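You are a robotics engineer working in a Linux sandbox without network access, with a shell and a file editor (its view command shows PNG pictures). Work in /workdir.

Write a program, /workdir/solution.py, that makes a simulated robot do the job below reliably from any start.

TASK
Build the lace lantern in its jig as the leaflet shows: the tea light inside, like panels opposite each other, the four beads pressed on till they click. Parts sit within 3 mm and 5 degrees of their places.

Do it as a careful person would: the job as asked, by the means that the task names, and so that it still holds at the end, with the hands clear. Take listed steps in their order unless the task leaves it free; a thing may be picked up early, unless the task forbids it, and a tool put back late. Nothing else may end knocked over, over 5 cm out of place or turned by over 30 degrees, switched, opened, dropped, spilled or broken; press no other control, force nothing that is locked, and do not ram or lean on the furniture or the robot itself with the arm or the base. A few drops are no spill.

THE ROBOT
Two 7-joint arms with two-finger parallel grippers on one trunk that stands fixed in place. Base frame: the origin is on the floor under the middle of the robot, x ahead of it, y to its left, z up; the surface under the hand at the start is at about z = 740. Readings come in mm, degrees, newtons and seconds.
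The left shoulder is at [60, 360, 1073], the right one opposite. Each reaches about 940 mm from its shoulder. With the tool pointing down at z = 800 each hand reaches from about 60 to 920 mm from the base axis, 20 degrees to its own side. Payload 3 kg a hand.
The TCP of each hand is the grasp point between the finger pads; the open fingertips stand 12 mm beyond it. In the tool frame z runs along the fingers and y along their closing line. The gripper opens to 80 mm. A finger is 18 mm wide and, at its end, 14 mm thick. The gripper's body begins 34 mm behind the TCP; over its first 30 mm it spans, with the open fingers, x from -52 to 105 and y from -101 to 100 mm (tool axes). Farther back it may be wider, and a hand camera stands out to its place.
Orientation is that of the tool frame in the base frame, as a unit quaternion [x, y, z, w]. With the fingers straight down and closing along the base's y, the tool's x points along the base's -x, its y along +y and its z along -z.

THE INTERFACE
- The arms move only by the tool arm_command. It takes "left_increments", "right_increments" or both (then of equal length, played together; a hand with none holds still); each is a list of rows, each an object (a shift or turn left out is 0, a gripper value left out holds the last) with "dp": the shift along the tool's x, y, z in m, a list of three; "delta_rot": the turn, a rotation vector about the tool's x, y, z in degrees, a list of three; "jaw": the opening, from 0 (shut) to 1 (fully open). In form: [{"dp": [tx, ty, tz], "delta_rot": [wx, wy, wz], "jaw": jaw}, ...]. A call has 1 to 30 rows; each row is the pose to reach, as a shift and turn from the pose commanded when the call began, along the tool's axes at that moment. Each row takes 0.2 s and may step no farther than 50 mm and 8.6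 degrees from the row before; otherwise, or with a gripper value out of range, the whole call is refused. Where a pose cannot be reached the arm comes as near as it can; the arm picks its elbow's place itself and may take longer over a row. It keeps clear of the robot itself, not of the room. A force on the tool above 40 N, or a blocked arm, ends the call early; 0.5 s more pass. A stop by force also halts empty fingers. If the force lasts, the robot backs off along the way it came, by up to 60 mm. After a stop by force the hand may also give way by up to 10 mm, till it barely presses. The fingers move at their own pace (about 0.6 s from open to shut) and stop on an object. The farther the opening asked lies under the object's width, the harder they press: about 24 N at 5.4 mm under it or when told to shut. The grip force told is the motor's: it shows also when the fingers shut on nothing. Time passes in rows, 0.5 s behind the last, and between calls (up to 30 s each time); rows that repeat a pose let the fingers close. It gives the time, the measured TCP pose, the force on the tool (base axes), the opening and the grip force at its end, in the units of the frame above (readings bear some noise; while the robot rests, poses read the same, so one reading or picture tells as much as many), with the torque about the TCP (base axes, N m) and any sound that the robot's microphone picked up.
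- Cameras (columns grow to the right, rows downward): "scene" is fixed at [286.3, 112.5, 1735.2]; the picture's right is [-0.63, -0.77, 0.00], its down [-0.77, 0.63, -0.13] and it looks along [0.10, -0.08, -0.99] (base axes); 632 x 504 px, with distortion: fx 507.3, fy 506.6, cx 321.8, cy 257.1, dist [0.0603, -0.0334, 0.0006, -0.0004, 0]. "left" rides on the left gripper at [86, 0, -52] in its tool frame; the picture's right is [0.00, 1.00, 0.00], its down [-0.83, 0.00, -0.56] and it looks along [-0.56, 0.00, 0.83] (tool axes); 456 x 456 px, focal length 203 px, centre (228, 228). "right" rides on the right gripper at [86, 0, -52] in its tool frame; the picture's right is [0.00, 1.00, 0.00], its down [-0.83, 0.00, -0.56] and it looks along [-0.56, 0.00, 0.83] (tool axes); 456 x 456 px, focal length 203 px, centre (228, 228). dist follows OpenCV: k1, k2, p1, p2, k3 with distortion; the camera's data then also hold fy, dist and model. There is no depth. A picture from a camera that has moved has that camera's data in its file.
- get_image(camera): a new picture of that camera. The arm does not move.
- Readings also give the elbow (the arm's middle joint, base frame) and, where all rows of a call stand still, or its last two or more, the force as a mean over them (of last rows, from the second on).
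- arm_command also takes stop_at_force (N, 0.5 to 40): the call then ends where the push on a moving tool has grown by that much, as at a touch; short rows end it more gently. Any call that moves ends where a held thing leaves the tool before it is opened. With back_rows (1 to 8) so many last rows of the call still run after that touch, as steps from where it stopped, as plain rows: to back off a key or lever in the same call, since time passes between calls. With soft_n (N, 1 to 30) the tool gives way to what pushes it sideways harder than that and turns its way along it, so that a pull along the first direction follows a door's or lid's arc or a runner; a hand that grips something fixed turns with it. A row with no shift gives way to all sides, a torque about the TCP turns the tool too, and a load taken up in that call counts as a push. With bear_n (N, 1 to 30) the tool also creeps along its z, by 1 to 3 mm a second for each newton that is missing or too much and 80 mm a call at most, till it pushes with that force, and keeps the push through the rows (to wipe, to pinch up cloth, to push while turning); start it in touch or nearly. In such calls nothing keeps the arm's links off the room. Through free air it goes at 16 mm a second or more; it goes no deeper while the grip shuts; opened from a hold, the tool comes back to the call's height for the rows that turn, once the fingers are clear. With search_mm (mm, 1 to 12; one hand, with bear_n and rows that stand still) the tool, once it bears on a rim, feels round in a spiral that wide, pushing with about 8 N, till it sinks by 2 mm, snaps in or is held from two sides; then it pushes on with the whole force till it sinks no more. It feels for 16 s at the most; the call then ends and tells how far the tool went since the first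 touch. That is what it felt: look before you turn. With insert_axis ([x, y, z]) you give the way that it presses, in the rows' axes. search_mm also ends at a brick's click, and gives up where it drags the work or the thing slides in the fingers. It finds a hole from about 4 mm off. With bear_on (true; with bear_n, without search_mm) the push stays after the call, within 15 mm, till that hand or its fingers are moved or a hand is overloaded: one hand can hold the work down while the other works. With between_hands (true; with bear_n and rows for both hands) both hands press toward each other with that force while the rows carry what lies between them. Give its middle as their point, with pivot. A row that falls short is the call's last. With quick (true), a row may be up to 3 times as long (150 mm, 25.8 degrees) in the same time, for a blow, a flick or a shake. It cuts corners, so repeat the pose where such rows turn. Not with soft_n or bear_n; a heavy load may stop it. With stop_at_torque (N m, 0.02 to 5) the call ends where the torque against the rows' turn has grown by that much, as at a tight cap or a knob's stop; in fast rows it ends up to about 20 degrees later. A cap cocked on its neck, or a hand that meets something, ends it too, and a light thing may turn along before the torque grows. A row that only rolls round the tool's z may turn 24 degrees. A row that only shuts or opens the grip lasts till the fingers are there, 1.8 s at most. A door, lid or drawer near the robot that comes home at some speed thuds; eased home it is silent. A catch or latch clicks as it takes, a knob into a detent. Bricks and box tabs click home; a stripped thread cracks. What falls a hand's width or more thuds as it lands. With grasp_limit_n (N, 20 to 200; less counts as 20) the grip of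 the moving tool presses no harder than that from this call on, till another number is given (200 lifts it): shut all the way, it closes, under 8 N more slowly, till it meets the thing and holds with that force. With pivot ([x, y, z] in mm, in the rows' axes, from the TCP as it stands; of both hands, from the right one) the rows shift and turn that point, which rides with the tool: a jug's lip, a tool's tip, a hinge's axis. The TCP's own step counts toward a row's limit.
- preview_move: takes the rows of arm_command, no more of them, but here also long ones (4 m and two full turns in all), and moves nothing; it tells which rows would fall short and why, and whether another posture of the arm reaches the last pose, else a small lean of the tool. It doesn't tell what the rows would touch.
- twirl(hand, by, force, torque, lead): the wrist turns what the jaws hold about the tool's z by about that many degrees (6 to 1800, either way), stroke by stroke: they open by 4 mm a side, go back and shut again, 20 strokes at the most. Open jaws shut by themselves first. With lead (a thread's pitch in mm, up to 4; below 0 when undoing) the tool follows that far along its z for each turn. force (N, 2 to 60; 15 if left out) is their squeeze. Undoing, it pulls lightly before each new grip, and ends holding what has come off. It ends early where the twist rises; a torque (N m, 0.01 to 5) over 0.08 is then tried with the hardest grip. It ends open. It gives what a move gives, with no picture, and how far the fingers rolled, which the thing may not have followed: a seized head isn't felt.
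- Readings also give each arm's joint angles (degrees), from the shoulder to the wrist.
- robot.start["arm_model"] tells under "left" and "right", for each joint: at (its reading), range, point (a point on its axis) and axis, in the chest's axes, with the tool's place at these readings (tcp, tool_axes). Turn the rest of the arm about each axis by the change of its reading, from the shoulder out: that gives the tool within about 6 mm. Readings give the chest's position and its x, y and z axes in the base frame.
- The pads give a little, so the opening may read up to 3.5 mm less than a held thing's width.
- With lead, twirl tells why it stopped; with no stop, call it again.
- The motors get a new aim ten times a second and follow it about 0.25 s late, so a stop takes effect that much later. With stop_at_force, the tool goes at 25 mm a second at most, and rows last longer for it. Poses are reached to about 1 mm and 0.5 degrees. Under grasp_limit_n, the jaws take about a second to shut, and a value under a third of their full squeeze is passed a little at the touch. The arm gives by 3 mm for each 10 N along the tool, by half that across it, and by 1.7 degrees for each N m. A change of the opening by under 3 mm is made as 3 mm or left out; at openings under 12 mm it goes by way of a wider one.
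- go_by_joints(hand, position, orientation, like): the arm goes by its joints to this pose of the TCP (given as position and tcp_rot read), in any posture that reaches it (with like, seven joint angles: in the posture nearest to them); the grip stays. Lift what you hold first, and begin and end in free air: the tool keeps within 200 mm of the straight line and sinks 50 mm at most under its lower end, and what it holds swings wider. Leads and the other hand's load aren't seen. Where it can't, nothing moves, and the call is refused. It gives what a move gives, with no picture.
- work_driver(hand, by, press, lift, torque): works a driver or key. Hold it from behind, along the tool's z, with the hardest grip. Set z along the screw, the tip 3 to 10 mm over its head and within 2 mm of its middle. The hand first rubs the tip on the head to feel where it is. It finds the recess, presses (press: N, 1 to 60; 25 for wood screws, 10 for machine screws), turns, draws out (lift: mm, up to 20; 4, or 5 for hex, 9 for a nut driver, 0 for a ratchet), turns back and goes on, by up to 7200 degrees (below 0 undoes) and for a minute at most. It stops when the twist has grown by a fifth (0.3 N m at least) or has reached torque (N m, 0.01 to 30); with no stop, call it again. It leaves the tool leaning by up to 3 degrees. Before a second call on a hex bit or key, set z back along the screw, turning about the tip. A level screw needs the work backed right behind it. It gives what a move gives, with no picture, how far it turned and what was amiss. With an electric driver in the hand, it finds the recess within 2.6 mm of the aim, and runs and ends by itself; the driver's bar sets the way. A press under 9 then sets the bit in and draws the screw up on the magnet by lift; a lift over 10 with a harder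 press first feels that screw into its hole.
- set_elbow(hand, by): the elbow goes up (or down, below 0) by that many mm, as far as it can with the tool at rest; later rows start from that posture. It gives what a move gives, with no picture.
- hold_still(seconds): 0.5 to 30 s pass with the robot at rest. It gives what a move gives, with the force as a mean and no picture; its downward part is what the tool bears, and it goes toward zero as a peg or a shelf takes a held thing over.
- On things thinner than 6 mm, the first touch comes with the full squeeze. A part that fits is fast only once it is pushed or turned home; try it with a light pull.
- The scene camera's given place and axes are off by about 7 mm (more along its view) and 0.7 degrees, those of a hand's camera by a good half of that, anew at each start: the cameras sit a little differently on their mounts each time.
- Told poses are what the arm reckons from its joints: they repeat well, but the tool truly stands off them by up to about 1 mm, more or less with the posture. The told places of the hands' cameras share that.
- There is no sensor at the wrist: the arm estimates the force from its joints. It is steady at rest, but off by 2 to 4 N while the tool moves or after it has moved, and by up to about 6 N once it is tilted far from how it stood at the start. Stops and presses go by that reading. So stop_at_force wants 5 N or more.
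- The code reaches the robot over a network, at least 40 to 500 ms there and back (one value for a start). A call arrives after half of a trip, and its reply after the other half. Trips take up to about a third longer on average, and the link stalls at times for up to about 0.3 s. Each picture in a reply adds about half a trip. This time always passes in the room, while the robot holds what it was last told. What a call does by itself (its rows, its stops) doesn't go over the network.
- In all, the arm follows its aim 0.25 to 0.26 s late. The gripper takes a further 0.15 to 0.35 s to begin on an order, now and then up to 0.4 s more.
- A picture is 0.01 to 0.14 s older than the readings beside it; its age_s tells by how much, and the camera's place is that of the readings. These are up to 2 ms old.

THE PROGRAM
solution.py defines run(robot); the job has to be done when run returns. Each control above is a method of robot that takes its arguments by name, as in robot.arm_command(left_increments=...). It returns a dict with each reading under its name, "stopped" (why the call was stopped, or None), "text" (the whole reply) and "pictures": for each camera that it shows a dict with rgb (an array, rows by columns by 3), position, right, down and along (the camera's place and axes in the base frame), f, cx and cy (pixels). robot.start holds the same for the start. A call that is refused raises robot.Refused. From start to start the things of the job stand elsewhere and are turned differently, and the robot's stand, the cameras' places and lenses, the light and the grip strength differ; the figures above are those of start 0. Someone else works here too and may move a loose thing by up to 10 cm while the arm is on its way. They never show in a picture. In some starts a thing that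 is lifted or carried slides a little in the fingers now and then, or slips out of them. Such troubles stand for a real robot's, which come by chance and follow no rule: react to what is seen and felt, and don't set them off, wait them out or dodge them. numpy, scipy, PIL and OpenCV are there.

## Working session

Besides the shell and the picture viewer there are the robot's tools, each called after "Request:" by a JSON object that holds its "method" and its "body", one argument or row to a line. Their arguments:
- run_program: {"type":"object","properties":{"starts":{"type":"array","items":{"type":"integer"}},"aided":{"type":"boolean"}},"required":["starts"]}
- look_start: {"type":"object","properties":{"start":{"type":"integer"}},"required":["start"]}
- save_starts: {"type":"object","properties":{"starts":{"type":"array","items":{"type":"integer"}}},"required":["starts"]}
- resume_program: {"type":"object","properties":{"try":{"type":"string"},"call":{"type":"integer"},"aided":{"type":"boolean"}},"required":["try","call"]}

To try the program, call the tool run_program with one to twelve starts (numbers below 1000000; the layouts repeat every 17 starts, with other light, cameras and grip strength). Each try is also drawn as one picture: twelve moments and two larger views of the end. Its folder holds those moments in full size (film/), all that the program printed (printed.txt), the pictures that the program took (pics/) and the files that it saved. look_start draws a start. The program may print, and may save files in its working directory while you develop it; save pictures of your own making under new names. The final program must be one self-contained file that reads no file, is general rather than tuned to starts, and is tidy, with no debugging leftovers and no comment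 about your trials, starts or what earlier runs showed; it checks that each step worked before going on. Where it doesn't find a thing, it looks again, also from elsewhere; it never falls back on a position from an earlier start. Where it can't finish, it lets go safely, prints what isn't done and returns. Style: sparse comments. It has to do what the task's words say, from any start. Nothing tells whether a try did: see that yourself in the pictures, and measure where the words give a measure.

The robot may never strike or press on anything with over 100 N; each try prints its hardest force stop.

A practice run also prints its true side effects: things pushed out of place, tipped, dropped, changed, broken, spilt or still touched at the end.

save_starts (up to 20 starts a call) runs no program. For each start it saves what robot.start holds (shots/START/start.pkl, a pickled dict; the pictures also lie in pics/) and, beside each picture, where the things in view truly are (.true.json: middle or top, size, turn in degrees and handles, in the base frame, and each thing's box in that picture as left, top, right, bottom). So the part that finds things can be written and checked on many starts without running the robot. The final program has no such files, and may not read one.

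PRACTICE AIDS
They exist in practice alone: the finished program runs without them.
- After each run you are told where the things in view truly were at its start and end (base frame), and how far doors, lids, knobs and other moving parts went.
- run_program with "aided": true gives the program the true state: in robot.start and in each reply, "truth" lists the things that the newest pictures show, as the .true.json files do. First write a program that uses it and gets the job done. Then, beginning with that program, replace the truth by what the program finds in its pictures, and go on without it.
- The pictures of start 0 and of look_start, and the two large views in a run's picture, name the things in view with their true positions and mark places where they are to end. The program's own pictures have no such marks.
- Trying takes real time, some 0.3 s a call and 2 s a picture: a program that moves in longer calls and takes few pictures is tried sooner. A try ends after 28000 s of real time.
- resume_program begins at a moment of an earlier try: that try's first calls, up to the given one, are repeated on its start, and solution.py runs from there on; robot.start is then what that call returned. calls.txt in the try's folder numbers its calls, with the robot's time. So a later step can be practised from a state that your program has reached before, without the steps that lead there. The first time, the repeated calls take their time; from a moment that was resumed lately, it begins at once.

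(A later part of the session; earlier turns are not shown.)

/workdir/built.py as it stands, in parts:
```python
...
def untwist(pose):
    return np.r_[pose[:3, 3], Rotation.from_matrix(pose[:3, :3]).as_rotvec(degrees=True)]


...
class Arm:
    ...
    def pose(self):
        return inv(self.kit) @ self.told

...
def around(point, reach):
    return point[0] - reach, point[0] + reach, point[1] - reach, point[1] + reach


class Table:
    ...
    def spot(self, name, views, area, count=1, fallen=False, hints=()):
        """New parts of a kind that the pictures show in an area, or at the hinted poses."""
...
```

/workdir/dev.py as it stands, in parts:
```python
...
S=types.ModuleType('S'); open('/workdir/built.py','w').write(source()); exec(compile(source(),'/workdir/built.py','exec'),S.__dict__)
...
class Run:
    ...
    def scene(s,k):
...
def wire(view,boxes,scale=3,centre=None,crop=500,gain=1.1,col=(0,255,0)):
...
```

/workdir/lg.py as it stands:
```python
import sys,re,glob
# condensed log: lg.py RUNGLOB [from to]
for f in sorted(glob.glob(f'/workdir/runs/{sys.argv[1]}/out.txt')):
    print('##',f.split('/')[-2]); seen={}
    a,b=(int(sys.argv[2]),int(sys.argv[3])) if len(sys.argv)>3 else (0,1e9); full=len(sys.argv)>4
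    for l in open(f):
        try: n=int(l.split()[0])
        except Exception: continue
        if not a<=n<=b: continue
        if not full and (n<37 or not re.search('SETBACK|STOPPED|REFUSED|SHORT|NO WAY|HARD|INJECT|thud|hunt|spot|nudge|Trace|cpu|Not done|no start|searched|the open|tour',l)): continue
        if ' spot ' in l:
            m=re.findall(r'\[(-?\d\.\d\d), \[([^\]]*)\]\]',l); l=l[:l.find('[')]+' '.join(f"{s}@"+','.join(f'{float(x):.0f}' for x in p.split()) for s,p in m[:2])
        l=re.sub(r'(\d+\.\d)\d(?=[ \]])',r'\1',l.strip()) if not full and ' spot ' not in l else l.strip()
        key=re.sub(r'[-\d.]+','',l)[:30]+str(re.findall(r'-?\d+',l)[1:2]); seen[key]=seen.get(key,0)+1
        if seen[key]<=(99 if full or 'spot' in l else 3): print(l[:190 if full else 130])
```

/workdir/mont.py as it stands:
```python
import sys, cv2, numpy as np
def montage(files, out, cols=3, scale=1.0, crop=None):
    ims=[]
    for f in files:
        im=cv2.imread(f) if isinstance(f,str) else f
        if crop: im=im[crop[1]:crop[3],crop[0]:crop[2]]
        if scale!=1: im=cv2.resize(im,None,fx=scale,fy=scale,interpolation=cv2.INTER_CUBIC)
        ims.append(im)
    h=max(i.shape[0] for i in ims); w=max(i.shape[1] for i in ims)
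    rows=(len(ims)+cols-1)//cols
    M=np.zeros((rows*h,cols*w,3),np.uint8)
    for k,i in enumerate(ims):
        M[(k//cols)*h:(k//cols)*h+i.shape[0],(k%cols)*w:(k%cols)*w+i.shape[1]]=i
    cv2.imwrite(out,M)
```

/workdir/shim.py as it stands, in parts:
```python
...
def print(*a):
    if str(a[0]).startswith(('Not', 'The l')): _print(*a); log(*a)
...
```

Request:
{"method": "run_program", "body": {
  "starts": [0,3,12,13,14,16,9,1]
}}

```text
start 0: the program ran to its end; ended at 645 s after 400 calls; force stops 0; side effects: none; picture: runs/030_start0/film.png
truly, at the start (base frame, mm): lantern post middle [564.0, 115.0, 813.0], turned -90.0 degrees; lantern post middle [564.0, 175.0, 813.0], turned -90.0 degrees; lantern post middle [504.0, 115.0, 813.0], turned -90.0 degrees; lantern post middle [504.0, 175.0, 813.0], turned -90.0 degrees; pink lace panel middle [579.0, -175.0, 796.0], turned -90.0 degrees; pink lace panel middle [475.0, -175.0, 796.0], turned -90.0 degrees; teal lace panel middle [527.0, -175.0, 796.0], turned -90.0 degrees; teal lace panel middle [423.0, -175.0, 796.0], turned -90.0 degrees; battery tea light middle [388.0, -24.0, 767.0], turned 102.0 degrees; lantern top frame middle [394.0, 215.0, 760.0], turned -90.0 degrees; lantern roof middle [548.0, -306.0, 771.0], turned 118.0 degrees; pearl end bead middle [623.0, 61.0, 749.0], turned 47.0 degrees; pearl end bead middle [455.0, 134.0, 757.0], turned -22.0 degrees; pearl end bead middle [342.0, 110.0, 757.0], turned -60.0 degrees; pearl end bead middle [337.0, -244.0, 757.0], turned 175.0 degrees; lantern leaflet middle [781.0, -99.0, 873.0], turned -93.0 degrees
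truly, at the end (base frame, mm): lantern post middle [462.0, -57.0, 817.0], turned -88.0 degrees; lantern post middle [546.0, 28.0, 817.0], turned 180.0 degrees; lantern post middle [546.0, -57.0, 817.0], turned -90.0 degrees; lantern post middle [462.0, 28.0, 817.0], turned -90.0 degrees; pink lace panel middle [461.0, -14.0, 814.0], turned -91.0 degrees; pink lace panel middle [546.0, -14.0, 814.0], turned -90.0 degrees; teal lace panel middle [504.0, -56.0, 814.0], turned 0.0 degrees; teal lace panel middle [504.0, 28.0, 814.0], turned 0.0 degrees; battery tea light middle [388.0, -24.0, 767.0], turned 102.0 degrees; lantern top frame middle [394.0, 215.0, 760.0], turned -90.0 degrees; lantern roof middle [548.0, -306.0, 771.0], turned 118.0 degrees; pearl end bead middle [623.0, 61.0, 749.0], turned 47.0 degrees; pearl end bead middle [455.0, 134.0, 757.0], turned -22.0 degrees; pearl end bead middle [342.0, 110.0, 757.0], turned -60.0 degrees; pearl end bead middle [337.0, -244.0, 757.0], turned 175.0 degrees
The lantern is built.

start 3: the program ran to its end; ended at 1968 s after 924 calls; force stops 0; side effects: none; picture: runs/030_start3/film.png
truly, at the start (base frame, mm): lantern post middle [614.0, 165.0, 813.0], turned -90.0 degrees; lantern post middle [614.0, 225.0, 813.0], turned -90.0 degrees; lantern post middle [554.0, 165.0, 813.0], turned -90.0 degrees; lantern post middle [554.0, 225.0, 813.0], turned -90.0 degrees; pink lace panel middle [629.0, -125.0, 796.0], turned -90.0 degrees; pink lace panel middle [525.0, -125.0, 796.0], turned -90.0 degrees; teal lace panel middle [577.0, -125.0, 796.0], turned -90.0 degrees; teal lace panel middle [473.0, -125.0, 796.0], turned -90.0 degrees; battery tea light middle [504.0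, 133.0, 767.0], turned -172.0 degrees; lantern top frame middle [444.0, 265.0, 760.0], turned -90.0 degrees; lantern roof middle [547.0, -261.0, 771.0], turned -19.0 degrees; pearl end bead middle [368.0, -171.0, 757.0], turned 5.0 degrees; pearl end bead middle [444.0, -37.0, 757.0], turned 99.0 degrees; pearl end bead middle [355.0, -28.0, 749.0], turned 117.0 degrees; pearl end bead middle [397.0, -288.0, 757.0], turned 147.0 degrees; lantern base middle [554.0, 35.0, 757.0], turned -90.0 degrees
truly, at the end (base frame, mm): lantern post middle [598.0, 77.0, 818.0], turned 180.0 degrees; lantern post middle [511.0, -7.0, 817.0], turned -90.0 degrees; lantern post middle [512.0, 77.0, 817.0], turned -90.0 degrees; lantern post middle [599.0, -7.0, 818.0], turned -90.0 degrees; pink lace panel middle [512.0, 35.0, 814.0], turned -91.0 degrees; pink lace panel middle [598.0, 35.0, 814.0], turned -89.0 degrees; teal lace panel middle [557.0, 6.0, 800.0], turned -98.0 degrees; teal lace panel middle [554.0, 77.0, 814.0], turned 0.0 degrees; battery tea light middle [504.0, 133.0, 767.0], turned -172.0 degrees; lantern top frame middle [444.0, 265.0, 760.0], turned -90.0 degrees; lantern roof middle [547.0, -261.0, 771.0], turned -19.0 degrees; pearl end bead middle [368.0, -171.0, 757.0], turned 5.0 degrees; pearl end bead middle [444.0, -37.0, 757.0], turned 99.0 degrees; pearl end bead middle [355.0, -28.0, 749.0], turned 117.0 degrees; pearl end bead middle [397.0, -288.0, 757.0], turned 147.0 degrees
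Not done: teal panel, frame, bead, bead, bead, bead, roof

start 12: the program ran to its end; ended at 2180 s after 1203 calls; force stops 0; side effects: none; picture: runs/030_start12/film.png
truly, at the start (base frame, mm): lantern post middle [564.0, 215.0, 813.0], turned -90.0 degrees; lantern post middle [564.0, 275.0, 813.0], turned -90.0 degrees; lantern post middle [504.0, 215.0, 813.0], turned -90.0 degrees; lantern post middle [504.0, 275.0, 813.0], turned -90.0 degrees; pink lace panel middle [579.0, -75.0, 796.0], turned -90.0 degrees; pink lace panel middle [475.0, -75.0, 796.0], turned -90.0 degrees; teal lace panel middle [527.0, -75.0, 796.0], turned -90.0 degrees; teal lace panel middle [423.0, -75.0, 796.0], turned -90.0 degrees; battery tea light middle [399.0, 151.0, 767.0], turned 136.0 degrees; lantern top frame middle [394.0, 315.0, 760.0], turned -90.0 degrees; lantern roof middle [454.0, -188.0, 771.0], turned -105.0 degrees; pearl end bead middle [586.0, -167.0, 757.0], turned -93.0 degrees; pearl end bead middle [418.0, -7.0, 757.0], turned 17.0 degrees; pearl end bead middle [305.0, 195.0, 749.0], turned 154.0 degrees; pearl end bead middle [331.0, 109.0, 757.0], turned -40.0 degrees; lantern base middle [504.0, 85.0, 757.0], turned -90.0 degrees
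truly, at the end (base frame, mm): lantern post middle [380.0, 35.0, 756.0], turned -89.0 degrees; lantern post middle [497.0, 124.0, 780.0], turned 172.0 degrees; lantern post middle [479.0, 36.0, 774.0], turned -85.0 degrees; lantern post middle [390.0, 127.0, 763.0], turned -90.0 degrees; pink lace panel middle [616.0, 88.0, 749.0], turned -88.0 degrees; pink lace panel middle [400.0, 81.0, 758.0], turned -90.0 degrees; teal lace panel middle [506.0, 94.0, 791.0], turned 0.0 degrees; teal lace panel middle [501.0, 94.0, 782.0], turned -175.0 degrees; battery tea light middle [399.0, 153.0, 767.0], turned 136.0 degrees; lantern top frame middle [394.0, 315.0, 760.0], turned -90.0 degrees; lantern roof middle [454.0, -188.0, 771.0], turned -105.0 degrees; pearl end bead middle [586.0, -167.0, 757.0], turned -93.0 degrees; pearl end bead middle [418.0, -7.0, 757.0], turned 17.0 degrees; pearl end bead middle [305.0, 195.0, 749.0], turned 154.0 degrees; pearl end bead middle [330.0, 106.0, 757.0], turned -38.0 degrees
Not done: teal panel, frame, bead, bead, bead, bead, roof

start 13: the program ran to its end; ended at 894 s after 408 calls; force stops 0; side effects: none; picture: runs/030_start13/film.png
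truly, at the start (base frame, mm): lantern post middle [714.0, 115.0, 813.0], turned -90.0 degrees; lantern post middle [714.0, 175.0, 813.0], turned -90.0 degrees; lantern post middle [654.0, 115.0, 813.0], turned -90.0 degrees; lantern post middle [654.0, 175.0, 813.0], turned -90.0 degrees; pink lace panel middle [729.0, -175.0, 796.0], turned -90.0 degrees; pink lace panel middle [625.0, -175.0, 796.0], turned -90.0 degrees; teal lace panel middle [677.0, -175.0, 796.0], turned -90.0 degrees; teal lace panel middle [573.0, -175.0, 796.0], turned -90.0 degrees; battery tea light middle [524.0, 55.0, 767.0], turned -90.0 degrees; lantern top frame middle [544.0, 215.0, 760.0], turned -90.0 degrees; lantern roof middle [709.0, -306.0, 771.0], turned -96.0 degrees; pearl end bead middle [471.0, -133.0, 757.0], turned 46.0 degrees; pearl end bead middle [756.0, -33.0, 757.0], turned -24.0 degrees; pearl end bead middle [744.0, -86.0, 757.0], turned 43.0 degrees; pearl end bead middle [650.0, -199.0, 757.0], turned 44.0 degrees; lantern base middle [654.0, -15.0, 757.0], turned -90.0 degrees
truly, at the end (base frame, mm): lantern post middle [612.0, 27.0, 817.0], turned -91.0 degrees; lantern post middle [696.0, -57.0, 817.0], turned -90.0 degrees; lantern post middle [696.0, 27.0, 817.0], turned -90.0 degrees; lantern post middle [608.0, -57.0, 818.0], turned -90.0 degrees; pink lace panel middle [696.0, -15.0, 814.0], turned -89.0 degrees; pink lace panel middle [652.0, -51.0, 799.0], turned -89.0 degrees; teal lace panel middle [677.0, -175.0, 796.0], turned -90.0 degrees; teal lace panel middle [573.0, -175.0, 796.0], turned -90.0 degrees; battery tea light middle [524.0, 55.0, 767.0], turned -90.0 degrees; lantern top frame middle [544.0, 215.0, 760.0], turned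 -90.0 degrees; lantern roof middle [709.0, -306.0, 771.0], turned -96.0 degrees; pearl end bead middle [471.0, -133.0, 757.0], turned 46.0 degrees; pearl end bead middle [756.0, -33.0, 757.0], turned -24.0 degrees; pearl end bead middle [744.0, -86.0, 757.0], turned 43.0 degrees; pearl end bead middle [650.0, -199.0, 757.0], turned 44.0 degrees
Not done: pink panel, teal panel, teal panel, frame, bead, bead, bead, bead, roof

start 14: the program ran to its end; ended at 754 s after 399 calls; force stops 0; side effects: none; picture: runs/030_start14/film.png
truly, at the start (base frame, mm): lantern post middle [564.0, 115.0, 813.0], turned -90.0 degrees; lantern post middle [564.0, 175.0, 813.0], turned -90.0 degrees; lantern post middle [504.0, 115.0, 813.0], turned -90.0 degrees; lantern post middle [504.0, 175.0, 813.0], turned -90.0 degrees; pink lace panel middle [579.0, -175.0, 796.0], turned -90.0 degrees; pink lace panel middle [475.0, -175.0, 796.0], turned -90.0 degrees; teal lace panel middle [527.0, -175.0, 796.0], turned -90.0 degrees; teal lace panel middle [423.0, -175.0, 796.0], turned -90.0 degrees; battery tea light middle [413.0, 99.0, 767.0], turned -37.0 degrees; lantern top frame middle [394.0, 215.0, 760.0], turned -90.0 degrees; lantern roof middle [517.0, -347.0, 771.0], turned -76.0 degrees; pearl end bead middle [305.0, 196.0, 749.0], turned 17.0 degrees; pearl end bead middle [594.0, -95.0, 757.0], turned 75.0 degrees; pearl end bead middle [347.0, 132.0, 757.0], turned 64.0 degrees; pearl end bead middle [382.0, -135.0, 757.0], turned 143.0 degrees; lantern leaflet middle [791.0, -3.0, 873.0], turned -95.0 degrees
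truly, at the end (base frame, mm): lantern post middle [462.0, -56.0, 817.0], turned -89.0 degrees; lantern post middle [546.0, 28.0, 817.0], turned -180.0 degrees; lantern post middle [546.0, -56.0, 817.0], turned -89.0 degrees; lantern post middle [462.0, 28.0, 817.0], turned -89.0 degrees; pink lace panel middle [462.0, -15.0, 814.0], turned -90.0 degrees; pink lace panel middle [546.0, -13.0, 814.0], turned -90.0 degrees; teal lace panel middle [505.0, -56.0, 814.0], turned 1.0 degrees; teal lace panel middle [505.0, 29.0, 814.0], turned 0.0 degrees; battery tea light middle [413.0, 99.0, 767.0], turned -37.0 degrees; lantern top frame middle [394.0, 215.0, 760.0], turned -90.0 degrees; lantern roof middle [517.0, -347.0, 771.0], turned -76.0 degrees; pearl end bead middle [305.0, 196.0, 749.0], turned 17.0 degrees; pearl end bead middle [594.0, -95.0, 757.0], turned 75.0 degrees; pearl end bead middle [347.0, 132.0, 757.0], turned 64.0 degrees; pearl end bead middle [382.0, -135.0, 757.0], turned 143.0 degrees
The lantern is built.

start 16: the program ran to its end; ended at 1524 s after 815 calls; force stops 0; side effects: none; picture: runs/030_start16/film.png
truly, at the start (base frame, mm): lantern post middle [564.0, 165.0, 813.0], turned -90.0 degrees; lantern post middle [564.0, 225.0, 813.0], turned -90.0 degrees; lantern post middle [504.0, 165.0, 813.0], turned -90.0 degrees; lantern post middle [504.0, 225.0, 813.0], turned -90.0 degrees; pink lace panel middle [579.0, -125.0, 796.0], turned -90.0 degrees; pink lace panel middle [475.0, -125.0, 796.0], turned -90.0 degrees; teal lace panel middle [527.0, -125.0, 796.0], turned -90.0 degrees; teal lace panel middle [423.0, -125.0, 796.0], turned -90.0 degrees; battery tea light middle [374.0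, 105.0, 767.0], turned -90.0 degrees; lantern top frame middle [394.0, 265.0, 760.0], turned -90.0 degrees; lantern roof middle [415.0, -305.0, 771.0], turned -24.0 degrees; pearl end bead middle [501.0, -75.0, 757.0], turned 113.0 degrees; pearl end bead middle [577.0, -192.0, 757.0], turned 40.0 degrees; pearl end bead middle [322.0, 28.0, 757.0], turned 75.0 degrees; pearl end bead middle [332.0, -48.0, 757.0], turned -179.0 degrees; lantern leaflet middle [770.0, 9.0, 873.0], turned -81.0 degrees
truly, at the end (base frame, mm): lantern post middle [459.0, 77.0, 818.0], turned -90.0 degrees; lantern post middle [459.0, -7.0, 818.0], turned -90.0 degrees; lantern post middle [546.0, 77.0, 817.0], turned -90.0 degrees; lantern post middle [546.0, -7.0, 817.0], turned -90.0 degrees; pink lace panel middle [546.0, 34.0, 814.0], turned -91.0 degrees; pink lace panel middle [458.0, 35.0, 814.0], turned -90.0 degrees; teal lace panel middle [502.0, 35.0, 795.0], turned -97.0 degrees; teal lace panel middle [504.0, 78.0, 814.0], turned 0.0 degrees; battery tea light middle [374.0, 105.0, 767.0], turned -90.0 degrees; lantern top frame middle [394.0, 265.0, 760.0], turned -90.0 degrees; lantern roof middle [415.0, -305.0, 771.0], turned -24.0 degrees; pearl end bead middle [501.0, -75.0, 757.0], turned 112.0 degrees; pearl end bead middle [577.0, -192.0, 757.0], turned 40.0 degrees; pearl end bead middle [322.0, 28.0, 757.0], turned 75.0 degrees; pearl end bead middle [332.0, -48.0, 757.0], turned -179.0 degrees
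Not done: teal panel, frame, bead, bead, bead, bead, roof

start 9: the program ran to its end; ended at 674 s after 400 calls; force stops 0; side effects: none; picture: runs/030_start9/film.png
truly, at the start (base frame, mm): lantern post middle [514.0, 115.0, 813.0], turned -90.0 degrees; lantern post middle [514.0, 175.0, 813.0], turned -90.0 degrees; lantern post middle [454.0, 115.0, 813.0], turned -90.0 degrees; lantern post middle [454.0, 175.0, 813.0], turned -90.0 degrees; pink lace panel middle [529.0, -175.0, 796.0], turned -90.0 degrees; pink lace panel middle [425.0, -175.0, 796.0], turned -90.0 degrees; teal lace panel middle [477.0, -175.0, 796.0], turned -90.0 degrees; teal lace panel middle [373.0, -175.0, 796.0], turned -90.0 degrees; battery tea light middle [347.0, -21.0, 767.0], turned 158.0 degrees; lantern top frame middle [344.0, 215.0, 760.0], turned -90.0 degrees; lantern roof middle [356.0, -327.0, 771.0], turned -4.0 degrees; pearl end bead middle [275.0, -255.0, 757.0], turned 133.0 degrees; pearl end bead middle [336.0, -188.0, 757.0], turned 90.0 degrees; pearl end bead middle [282.0, 59.0, 757.0], turned 165.0 degrees; pearl end bead middle [557.0, -129.0, 757.0], turned -96.0 degrees; lantern base middle [454.0, -15.0, 757.0], turned -90.0 degrees
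truly, at the end (base frame, mm): lantern post middle [412.0, -56.0, 817.0], turned -90.0 degrees; lantern post middle [496.0, 28.0, 817.0], turned -180.0 degrees; lantern post middle [496.0, -56.0, 817.0], turned -90.0 degrees; lantern post middle [412.0, 28.0, 817.0], turned -89.0 degrees; pink lace panel middle [496.0, -15.0, 814.0], turned -90.0 degrees; pink lace panel middle [412.0, -14.0, 814.0], turned 90.0 degrees; teal lace panel middle [453.0, -57.0, 814.0], turned 180.0 degrees; teal lace panel middle [454.0, 29.0, 814.0], turned 0.0 degrees; battery tea light middle [347.0, -21.0, 767.0], turned 158.0 degrees; lantern top frame middle [344.0, 215.0, 760.0], turned -90.0 degrees; lantern roof middle [356.0, -327.0, 771.0], turned -4.0 degrees; pearl end bead middle [275.0, -255.0, 757.0], turned 133.0 degrees; pearl end bead middle [336.0, -188.0, 757.0], turned 90.0 degrees; pearl end bead middle [282.0, 59.0, 757.0], turned 165.0 degrees; pearl end bead middle [557.0, -129.0, 757.0], turned -96.0 degrees
The lantern is built.

start 1: the program ran to its end; ended at 570 s after 349 calls; force stops 0; side effects: none; picture: runs/030_start1/film.png
truly, at the start (base frame, mm): lantern post middle [564.0, 115.0, 813.0], turned -90.0 degrees; lantern post middle [564.0, 175.0, 813.0], turned -90.0 degrees; lantern post middle [504.0, 115.0, 813.0], turned -90.0 degrees; lantern post middle [504.0, 175.0, 813.0], turned -90.0 degrees; pink lace panel middle [579.0, -175.0, 796.0], turned -90.0 degrees; pink lace panel middle [475.0, -175.0, 796.0], turned -90.0 degrees; teal lace panel middle [527.0, -175.0, 796.0], turned -90.0 degrees; teal lace panel middle [423.0, -175.0, 796.0], turned -90.0 degrees; battery tea light middle [373.0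, 25.0, 767.0], turned 12.0 degrees; lantern top frame middle [394.0, 215.0, 760.0], turned -90.0 degrees; lantern roof middle [463.0, -325.0, 771.0], turned -158.0 degrees; pearl end bead middle [607.0, 37.0, 757.0], turned 30.0 degrees; pearl end bead middle [534.0, -239.0, 757.0], turned 50.0 degrees; pearl end bead middle [305.0, -259.0, 749.0], turned -133.0 degrees; pearl end bead middle [367.0, -78.0, 757.0], turned 111.0 degrees; lantern base middle [504.0, -15.0, 757.0], turned -90.0 degrees
truly, at the end (base frame, mm): lantern post middle [462.0, 27.0, 817.0], turned -90.0 degrees; lantern post middle [463.0, -57.0, 817.0], turned -90.0 degrees; lantern post middle [547.0, 27.0, 817.0], turned -90.0 degrees; lantern post middle [547.0, -57.0, 817.0], turned -90.0 degrees; pink lace panel middle [547.0, -16.0, 814.0], turned -90.0 degrees; pink lace panel middle [462.0, -16.0, 814.0], turned -90.0 degrees; teal lace panel middle [505.0, 27.0, 814.0], turned 179.0 degrees; teal lace panel middle [505.0, -57.0, 814.0], turned 0.0 degrees; battery tea light middle [373.0, 25.0, 767.0], turned 12.0 degrees; lantern top frame middle [394.0, 215.0, 760.0], turned -90.0 degrees; lantern roof middle [463.0, -325.0, 771.0], turned -158.0 degrees; pearl end bead middle [607.0, 37.0, 757.0], turned 30.0 degrees; pearl end bead middle [534.0, -239.0, 757.0], turned 50.0 degrees; pearl end bead middle [305.0, -259.0, 749.0], turned -133.0 degrees; pearl end bead middle [367.0, -78.0, 757.0], turned 111.0 degrees
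The lantern is built.
```

```bash
cd /workdir; python3 - <<'EOF'
import re,glob
for f in sorted(glob.glob('/workdir/runs/030_*/out.txt')):
    print('##',f.split('/')[-2]); n=0; on=False
    for l in open(f):
        w=l.split()
        if len(w)<2: continue
        if w[1]=='INJECT': on=True; n=0
        if w[1]=='==': on=False
        if not on or n>13 or 'slipped' in l: continue
        if w[1]=='spot':
            m=re.findall(r'\[(-?\d\.\d\d), \[([^\]]*)\]\]',l); l=w[0]+' spot '+' '.join(f"{s}@"+','.join(f'{float(x):.0f}' for x in p.split()) for s,p in m[:1])
        if w[1] in('INJECT','SETBACK','plan','nudge','no','placed','HARD','STOPPED') or (w[1]=='spot' and m and float(m[0][0])>0.3): n+=1; print(re.sub(r'\.\d\d?(?=[ \]])','',l.strip()).replace(' panel','')[:100])
EOF
```

```text
## 030_start0
184 INJECT swing pink 0 [ 62 -48 158]
198 spot 0.53@66,-49,-12,9,5,-90
198 plan pink right 5 21 [ -29 -159 30] grip [ 0. 0. 86] lean [0 0]
224 placed 0.55
276 INJECT swing teal 0 [ 22 -55 166 ]
290 spot 0.69@-41,-131,-7,-5,-66,-137
290 plan teal right 3 21 [ -81 -159 29] grip [ 0. -0. 86] lean [0 0]
319 placed 0.54
## 030_start1
298 INJECT go teal 0 [ -81 -159 56]
312 spot 0.77@-79,-160,1,69,69,69
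312 plan teal right 13 80 [ -31 -159 1] grip [-0. 4 89] lean [39 50. ]
347 placed 0.52
## 030_start12
182 INJECT swing pink 0 [ 54 -21 205]
205 spot 0.45@55,-1,-0,0,-0,93
205 plan pink left 2 21 [55 -1 47] grip [ 0. 0. 86] lean [0 0]
240 SETBACK pink the arm fell short
261 spot 0.34@56,-69,59,-65,-75,-72
261 plan pink right 5 80 [ -28 -160 30 ] grip [ 0. -0. 92.] lean [0 0]
296 placed 0.55
383 INJECT go teal 0 [ 23 -161 83]
397 spot 0.61@24,-160,-18,-0,1,90
397 plan teal right 3 21 [ 24 -159 29] grip [-0. 0. 86] lean [0 0]
481 placed 0.37
## 030_start13
214 INJECT swing pink 0 [-33 -45. 167]
228 spot 0.32@-1,24,23,82,23,-26
367 SETBACK pink the hand cannot get at it
377 spot 0.32@-0,23,28,84,29,-30
377 SETBACK pink the hand cannot get at it
387 spot 0.35@0,23,28,84,29,-30
387 SETBACK pink the hand cannot get at it
397 spot 0.34@1,23,29,85,28,-30
397 SETBACK pink the hand cannot get at it
407 spot 0.33@1,23,29,85,28,-30
407 SETBACK pink the hand cannot get at it
## 030_start14
230 INJECT swing pink 0 [ 73 -78 138]
244 spot 0.68@73,-78,-18,-0,0,90
244 plan pink right 5 21 [ -28 -159 29] grip [ 0. -0. 86] lean [0 0]
270 placed 0.59
321 INJECT swing teal 0 [ 26 -83 164]
335 spot 0.71@12,-209,1,16,119,120
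335 plan teal right 2 21 [ -81 -159 29] grip [-0. -0. 86] lean [0 0]
360 placed 0.58
## 030_start16
169 INJECT go pink 0 [ 75 -159 27]
200 spot 0.68@75,-160,-18,0,0,90
200 plan pink right 5 21 [ 74 -160 29] grip [-0. 0. 86] lean [0 0]
225 placed 0.54
269 INJECT swing teal 0 [ 11 3 168]
345 spot 0.32@8,-74,21,61,-20,-122
422 spot 0.33@-81,-171,-18,0,0,90
439 plan teal right 3 21 [ -80 -170 29] grip [ 0. 0. 86] lean [0 0]
465 placed 0.60
## 030_start3
195 INJECT swing pink 0 [ 76 -132 79]
209 spot 0.59@76,-133,-1,26,-27,-87
209 plan pink right 5 21 [ -28 -159 30] grip [-0. 0. 86] lean [0 0]
238 placed 0.57
318 INJECT swing teal 0 [ 9 12 168]
506 spot 0.32@21,33,59,50,-3,-127
634 spot 0.33@21,33,59,50,-3,-127
702 plan teal right 4 21 [ -81 -159 29] grip [ 0. 0. 86] lean [0 0]
727 placed 0.53
## 030_start9
212 INJECT swing pink 0 [ -26 -133 161 ]
226 spot 0.69@-25,-133,1,26,26,87
226 nudge pink [ 0 -133 41] right 0 [ 47 -160 96 -90. 155 0. ] [ 24 -147 96] [ -16 -123 41]
244 spot 0.34@-31,-127,3,7,37,42
244 plan pink right 8 21 [ -2 -121 41] grip [-37 0. 95] lean [25 43]
268 spot 0.76@76,-301,-16,70,-68,-68
268 plan pink right 14 80 [ 27 -302 -16 ] grip [ 0. 16 84] lean [29 60. ]
305 placed 0.53
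317 INJECT go teal 0 [ 23 -160 110]
331 spot 0.72@136,-163,-25,50,-50,-80
331 plan teal right 3 21 [ -80 -160 29] grip [-0. 0. 86] lean [0 0]
356 placed 0.53
```

```bash
cd /workdir && python3 lg.py '030_start12' 205 262 full | grep -v "check post" | cut -c1-150; python3 lg.py '030_start12' 397 520 full | grep -v "check post" | cut -c1-130 | head -50
```

```text
## 030_start12
205 spot pink panel 0.45@55,-1,-0,0,-0,93 0.29@-0,-163,-13,12,-15,-89
205 plan pink panel left 2.04 21 [55.08 -1.5 47.84] grip [ 0. 0. 86.5] lean [0.1 0.03]
210 hover 0.45 0.52 [-0.12 -1.94 0.01 0.01 0.67 -1.07] nearby [0.55, [ 0.99 -28.67 -0.01]]
213 grip 1.40 [-0.15 0.23 0.08 0.15 0.21 0.55]
218 watch 6.73 6.73 [ 112.38 -263.2 213.78] [ 12. 14. 3. 115. 55. 64. -120.]
221 held 0.26 [-0.04 0.66 -0.12 0.25 -0. 0.07] 0.36 [-7.94 0.72 -0.9 0.18 -6.67 0.33]
225 held 0.16 [-0.1 0.1 -0.25 0.1 -0.02 -0.36] 0.31 [ -5.47 0.17 -1.79 0.02 -12.39 -0.04]
231 height 72.47
234 held 0.06 [ 0.01 -0.03 -0.39 -0.1 -0.12 -0.28] 0.18 [ -2.24 -0.1 -9.98 -0.29 -16.18 -0.37]
238 held 0.20 [-0.16 -1.14 -0.06 -0.13 -0.14 0.48] 0.24 [ -0.24 -1.11 11.25 -0.13 -10.53 0.55]
240 SHORT left [ 40. 26. 0. 102. -34. 86. -37.] , approached as far as the arm can: row 1 (row 1: the arm would meet the other arm; short by 8.0 mm an
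240 SETBACK pink panel the arm fell short
261 spot pink panel 0.34@56,-69,59,-65,-75,-72 0.30@55,-10,6,-0,1,90
261 plan pink panel right 5.98 80 [ -28.01 -160.04 30.2 ] grip [ 0. -0. 92.] lean [0.73 0.03]
## 030_start12
397 spot teal panel 0.61@24,-160,-18,-0,1,90 0.61@24,-159,-18,0,0,90
397 plan teal panel right 3.04 21 [ 24.42 -159.57 29.75] grip [-0. 0. 86.5] lean [0.5 0.03]
400 hover 0.61 0.50 [-0.22 -1.46 0.01 0.02 0.48 -0.09] nearby [0.43, [-126.52 -25.37 0.01]]
403 grip 1.40 [ 0.08 -0.3 -0.01 -0.29 -0.11 -0.05]
408 watch 12.19 12.19 [ 70.45 305.1 214.06] [ -5. 6. -3. 124. 44. 78. -134.]
411 held 0.43 [-1.53 -0.67 -0.12 -0.28 -0.49 -0.05] 0.45 [-1.98 -0.68 -0.31 -0.32 -0.1 -0.04]
414 held 0.46 [ 0.16 -0.07 0.32 0. -0.06 0.05] 0.47 [ 0.19 -0.08 0.38 0.02 -0.1 0.07]
418 height 74.67
421 held 0.47 [ 0.37 -0.45 -0.08 -0.12 0.78 -0.04] 0.48 [ 0.12 -0.47 -0.32 -0.15 1.2 -0.02]
424 held 0.48 [-0.26 0.06 -0.15 -0.09 0. 0.12] 0.50 [-0.52 0.06 -0.38 -0.13 0.32 0.08]
428 height 71.10
431 held 0.47 [ 0.23 0.5 0.23 -0.2 0.93 -0.15] 0.48 [-0.39 0.53 -0.15 -0.24 1.93 -0.23]
434 held 0.48 [ 0.04 -0.42 -0.21 0.21 0.39 -0.17] 0.48 [-0.03 -0.44 -0.23 0.27 0.54 -0.12]
438 height 72.48
441 held 0.48 [ 0.02 0.23 -0.18 -0.1 0.58 0.25] 0.48 [-0.32 0.27 -0.44 -0.08 1.12 0.23]
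444 held 0.47 [ 0.08 -0.13 0.09 -0.16 0.36 -0.1 ] 0.47 [-0. -0.14 0.1 -0.18 0.54 -0.11]
452 height 63.57
455 held 0.40 [ 1.15 0.13 0.35 -0.01 1.12 -0.05] 0.53 [-0.23 0.15 -0.67 -0.02 4.82 -0.09]
458 held 0.48 [-0.22 0.07 0.38 0.19 0.08 -0.08] 0.48 [-0.24 0.06 0.49 0.24 0.11 -0.05]
467 height 61.41
470 held 0.48 [ 1.03 -0.16 -0.08 0.04 1.62 0.17] 0.52 [ 0.06 -0.18 -0.42 0.07 3.56 0.22]
473 held 0.51 [-0.44 -0.05 -0.17 -0.03 0.93 0.05] 0.51 [-1.2 -0.06 -0.25 -0.06 1.87 0.06]
477 height 0.09
481 check teal panel 0.37 [ 0.09 -1.18 0.48 0.42 0.27 -2.37]
481 placed 0.37
481 == teal panel 777.90
486 plan teal panel right 3.05 21 [ -81.26 -159.34 29.85] grip [ 0. 0. 86.5] lean [1.03 0.03]
489 hover 0.42 0.39 [ 0.49 0.53 -0.01 0.13 -0.47 0.73] nearby [0.31, [-0.24 12.7 -0. ]]
492 grip 1.40 [ 0.2 -0.33 0.07 -0.04 -0.05 0.19]
497 watch 12.13 12.18 [ 70.9 220.94 213.77] [ -0. 6. 2. 126. 50. 71. -129.]
500 held 0.48 [ 1.32 -0.71 0.08 -0.25 0.67 0.17] 0.47 [ 1.27 -0.76 -0.03 -0.26 0.98 0.25]
503 held 0.50 [ 0.31 0.03 0.26 -0.11 -0.16 -0.03] 0.50 [ 0.35 0.04 0.25 -0.12 -0.2 -0.04]
511 height 27.22
514 held 0.49 [ 0.04 -0.23 0.09 0.11 0.12 -0.05] 0.49 [ 0.02 -0.25 0.1 0.14 0.16 -0.02]
517 held 0.50 [ 0.15 0.22 -0.18 -0.12 0.04 0.21] 0.50 [ 0.16 0.23 -0.21 -0.14 0.03 0.2 ]
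```

View /workdir/runs/030_start12/film.png

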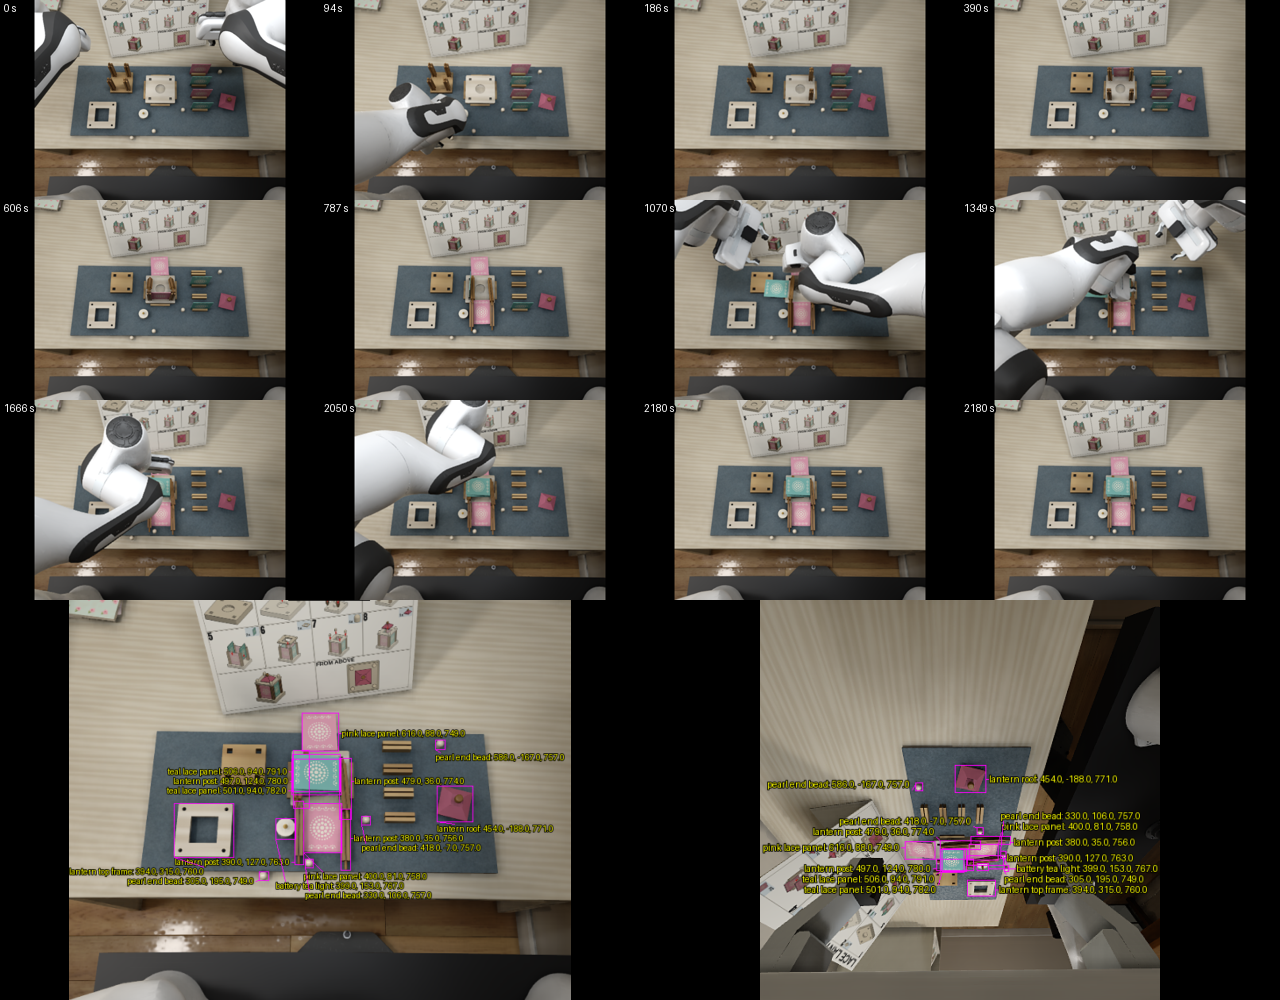

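```bash
cd /workdir && python3 lg.py '030_start12' 262 384 full | grep -v "check post\|held\|watch" | cut -c1-150;  python3 lg.py '030_start12' 411 470 full | grep "check post" | cut -c1-100; for f in runs/02[789]*/out.txt runs/030*/out.txt; do awk -v f=$f '$2=="plan"{k=$3} ($2=="height" && $3>3 || $2=="no") && (k=="pink"||k=="teal"){s=s" "$1":"$NF} END{if(s)print substr(f,6,12),substr(s,1,100)}' $f; done
```

```text
## 030_start12
263 hover 0.46 0.61 [-0.57 0.19 -0.02 0.19 0.24 -0.7 ] nearby [0.60, [-0.86 0.37 -0.01]]
267 grip 73.80 [-0.29 -0.11 3.81 0.02 -0.21 0.06]
284 height -3.28
296 check pink panel 0.55 [ 0.57 0.47 0.06 -0.13 0.08 -1.2 ]
296 placed 0.55
296 == pink panel 465.60
300 into the open pink panel [ 54.5 -20.82 58.71] 8.38
300 plan pink panel left 8.38 21 [ 54.5 -20.82 58.71] grip [-39.39 -0. 91.8 ] lean [11.2 22.27]
305 hover 0.34 0.55 [ 0.22 0.08 0. 0.04 0.29 -0.21] nearby [0.54, [ 0.38 -3.34 0.02]]
308 grip 0.00 [ 0.78 -0.06 -0.04 0.15 0.02 0.2 ]
309 SETBACK pink panel the fingers did not get it
322 spot pink panel 0.55@60,-15,11,2,-9,-86 0.44@52,27,58,70,66,-63
322 into the open pink panel [ 53.79 -11.38 58.12] 9.10
322 plan pink panel left 9.10 21 [ 53.79 -11.38 58.12] grip [-23. 0. 89.5] lean [ 8.33 20. ]
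327 hover 0.55 0.40 [-0.33 1.64 0. -0.01 -0.02 2.11] nearby [0.31, [ 4.48 -46.16 0.01]]
330 grip 4.50 [ 0.53 -1.76 -0.4 1.01 0.27 0.31]
331 SETBACK pink panel the fingers did not get it
344 spot pink panel 0.42@53,-14,11,1,-9,-90 0.31@102,-34,-17,-11,-114,-122
344 plan pink panel right 7.10 21 [ 47.85 -10.42 58.07] grip [ 0. 0. 86.5] lean [7.91 0.03]
347 hover 0.42 0.46 [-2.05 2.78 0.02 -0.16 -0.36 -4.05] nearby [0.19, [ 17.29 -64.05 -0. ]]
350 grip 1.40 [-0.3 1.47 -0.35 -0.73 -0.12 -0.21]
365 height -0.01
369 check pink panel 0.36 [-2.28 0.47 0.03 -0.14 -0.44 2.22]
369 placed 0.36
369 == teal panel 598.50
374 plan teal panel right 3.01 21 [ 23.93 -160.48 29.61] grip [ 0. 0. 86.5] lean [1.16 0.03]
377 hover 0.48 0.40 [-0.03 0.2 0. -0.09 0.51 -0.71] nearby [0.33, [-89.6 -8.76 0.03]]
381 grip 1.40 [-0.81 0.49 0.22 -0.05 -0.19 0.19]
383 INJECT go teal panel 0.66 [ 23.06 -161.6 83.57]
414 check post 0.31 [-0.39 0.22 0.25 0.48 -1.56 0.59]
414 check post 0.02 [ 0.01 -0.44 0.01 2.79 0.41 -0.03]
424 check post 0.27 [-0.13 0.28 0. -2.46 -1.01 0.78]
424 check post 0.03 [-0.13 0.14 -0.14 -2.27 -1.43 0.44]
434 check post 0.25 [-0.29 0.29 0.01 -0.34 -0.91 0.16]
434 check post 0.03 [ 0.17 -0.15 -0.32 -2.21 -1.43 0.75]
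444 check post 0.24 [-0.12 0.12 0.03 -0.64 0.76 -0.04]
444 check post 0.03 [ 0.19 0.36 -0. -3.31 -1.53 -0.69]
458 check post 0.24 [-0.18 -0.06 -0.07 -0.22 -2.21 0.36]
458 check post 0.02 [ 0.29 -0.19 0.12 0.23 1.26 -0.1 ]
030_start12/  231:72.47 418:74.67 428:71.10 438:72.48 452:63.57 467:61.41 511:27.22 521:23.92 533:19.70 546:21.66
```

```bash
cd /workdir && cat > t45.py <<'EOF'
from dev import *
ims=[]
for run,c in (('030_start3',332),('030_start13',228),('030_start16',283)):
    R=Run(run); k=min((k for k,e in enumerate(R.kept) if e['tag']=='examine'),key=lambda k:abs(R.kept[k]['call']-c))
    e,J,V,_=R.scene(k); t=time.time(); P=J.table.spot(e['name'],V,S.around(e['place'],25+61),1,True,e['hints'])
    print(run,e['call'],e['place'],len(V),[(p.score,p.middle,S.untwist(p.pose)) for p in P],time.time()-t)
    for v in (V+V)[:4]: ims.append(wire(v,[p.pose@p.shape.boxes[0] for p in P],1.8,np.array([0,-15,45.]),370,1.5))
montage(ims,'/workdir/v/a.png',4)
EOF
python3 t45.py; awk '$2=="check" && $3=="post"{print int($4*20)/20}' runs/02[89]*/out.txt | sort -n | uniq -c | tr '\n' ' '
```

```text
030_start3 333 [-0.4   4.37 38.14] 4 [(np.float64(0.1599498255325049), array([  1.52, -12.68,  44.94]), array([   4.53,  -25.93,   -0.94,    4.68,  -24.79, -174.02]))] 4.300951242446899
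030_start13 228 [ -8.03 -33.77   0.  ] 4 [(np.float64(0.3186590078178355), array([ -2.81, -24.39,  30.25]), array([  -3.22,  -72.11,   33.71,  -33.79, -113.  , -105.37]))] 4.241358518600464
030_start16 283 [34.27 -8.21 26.58] 3 [] 4.846846342086792
      1 0       1 0.15       2 0.2      16 0.25      10 0.3      14 0.35      31 0.4      34 0.45      41 0.5      39 0.55       7 0.6       2 0.65 
```

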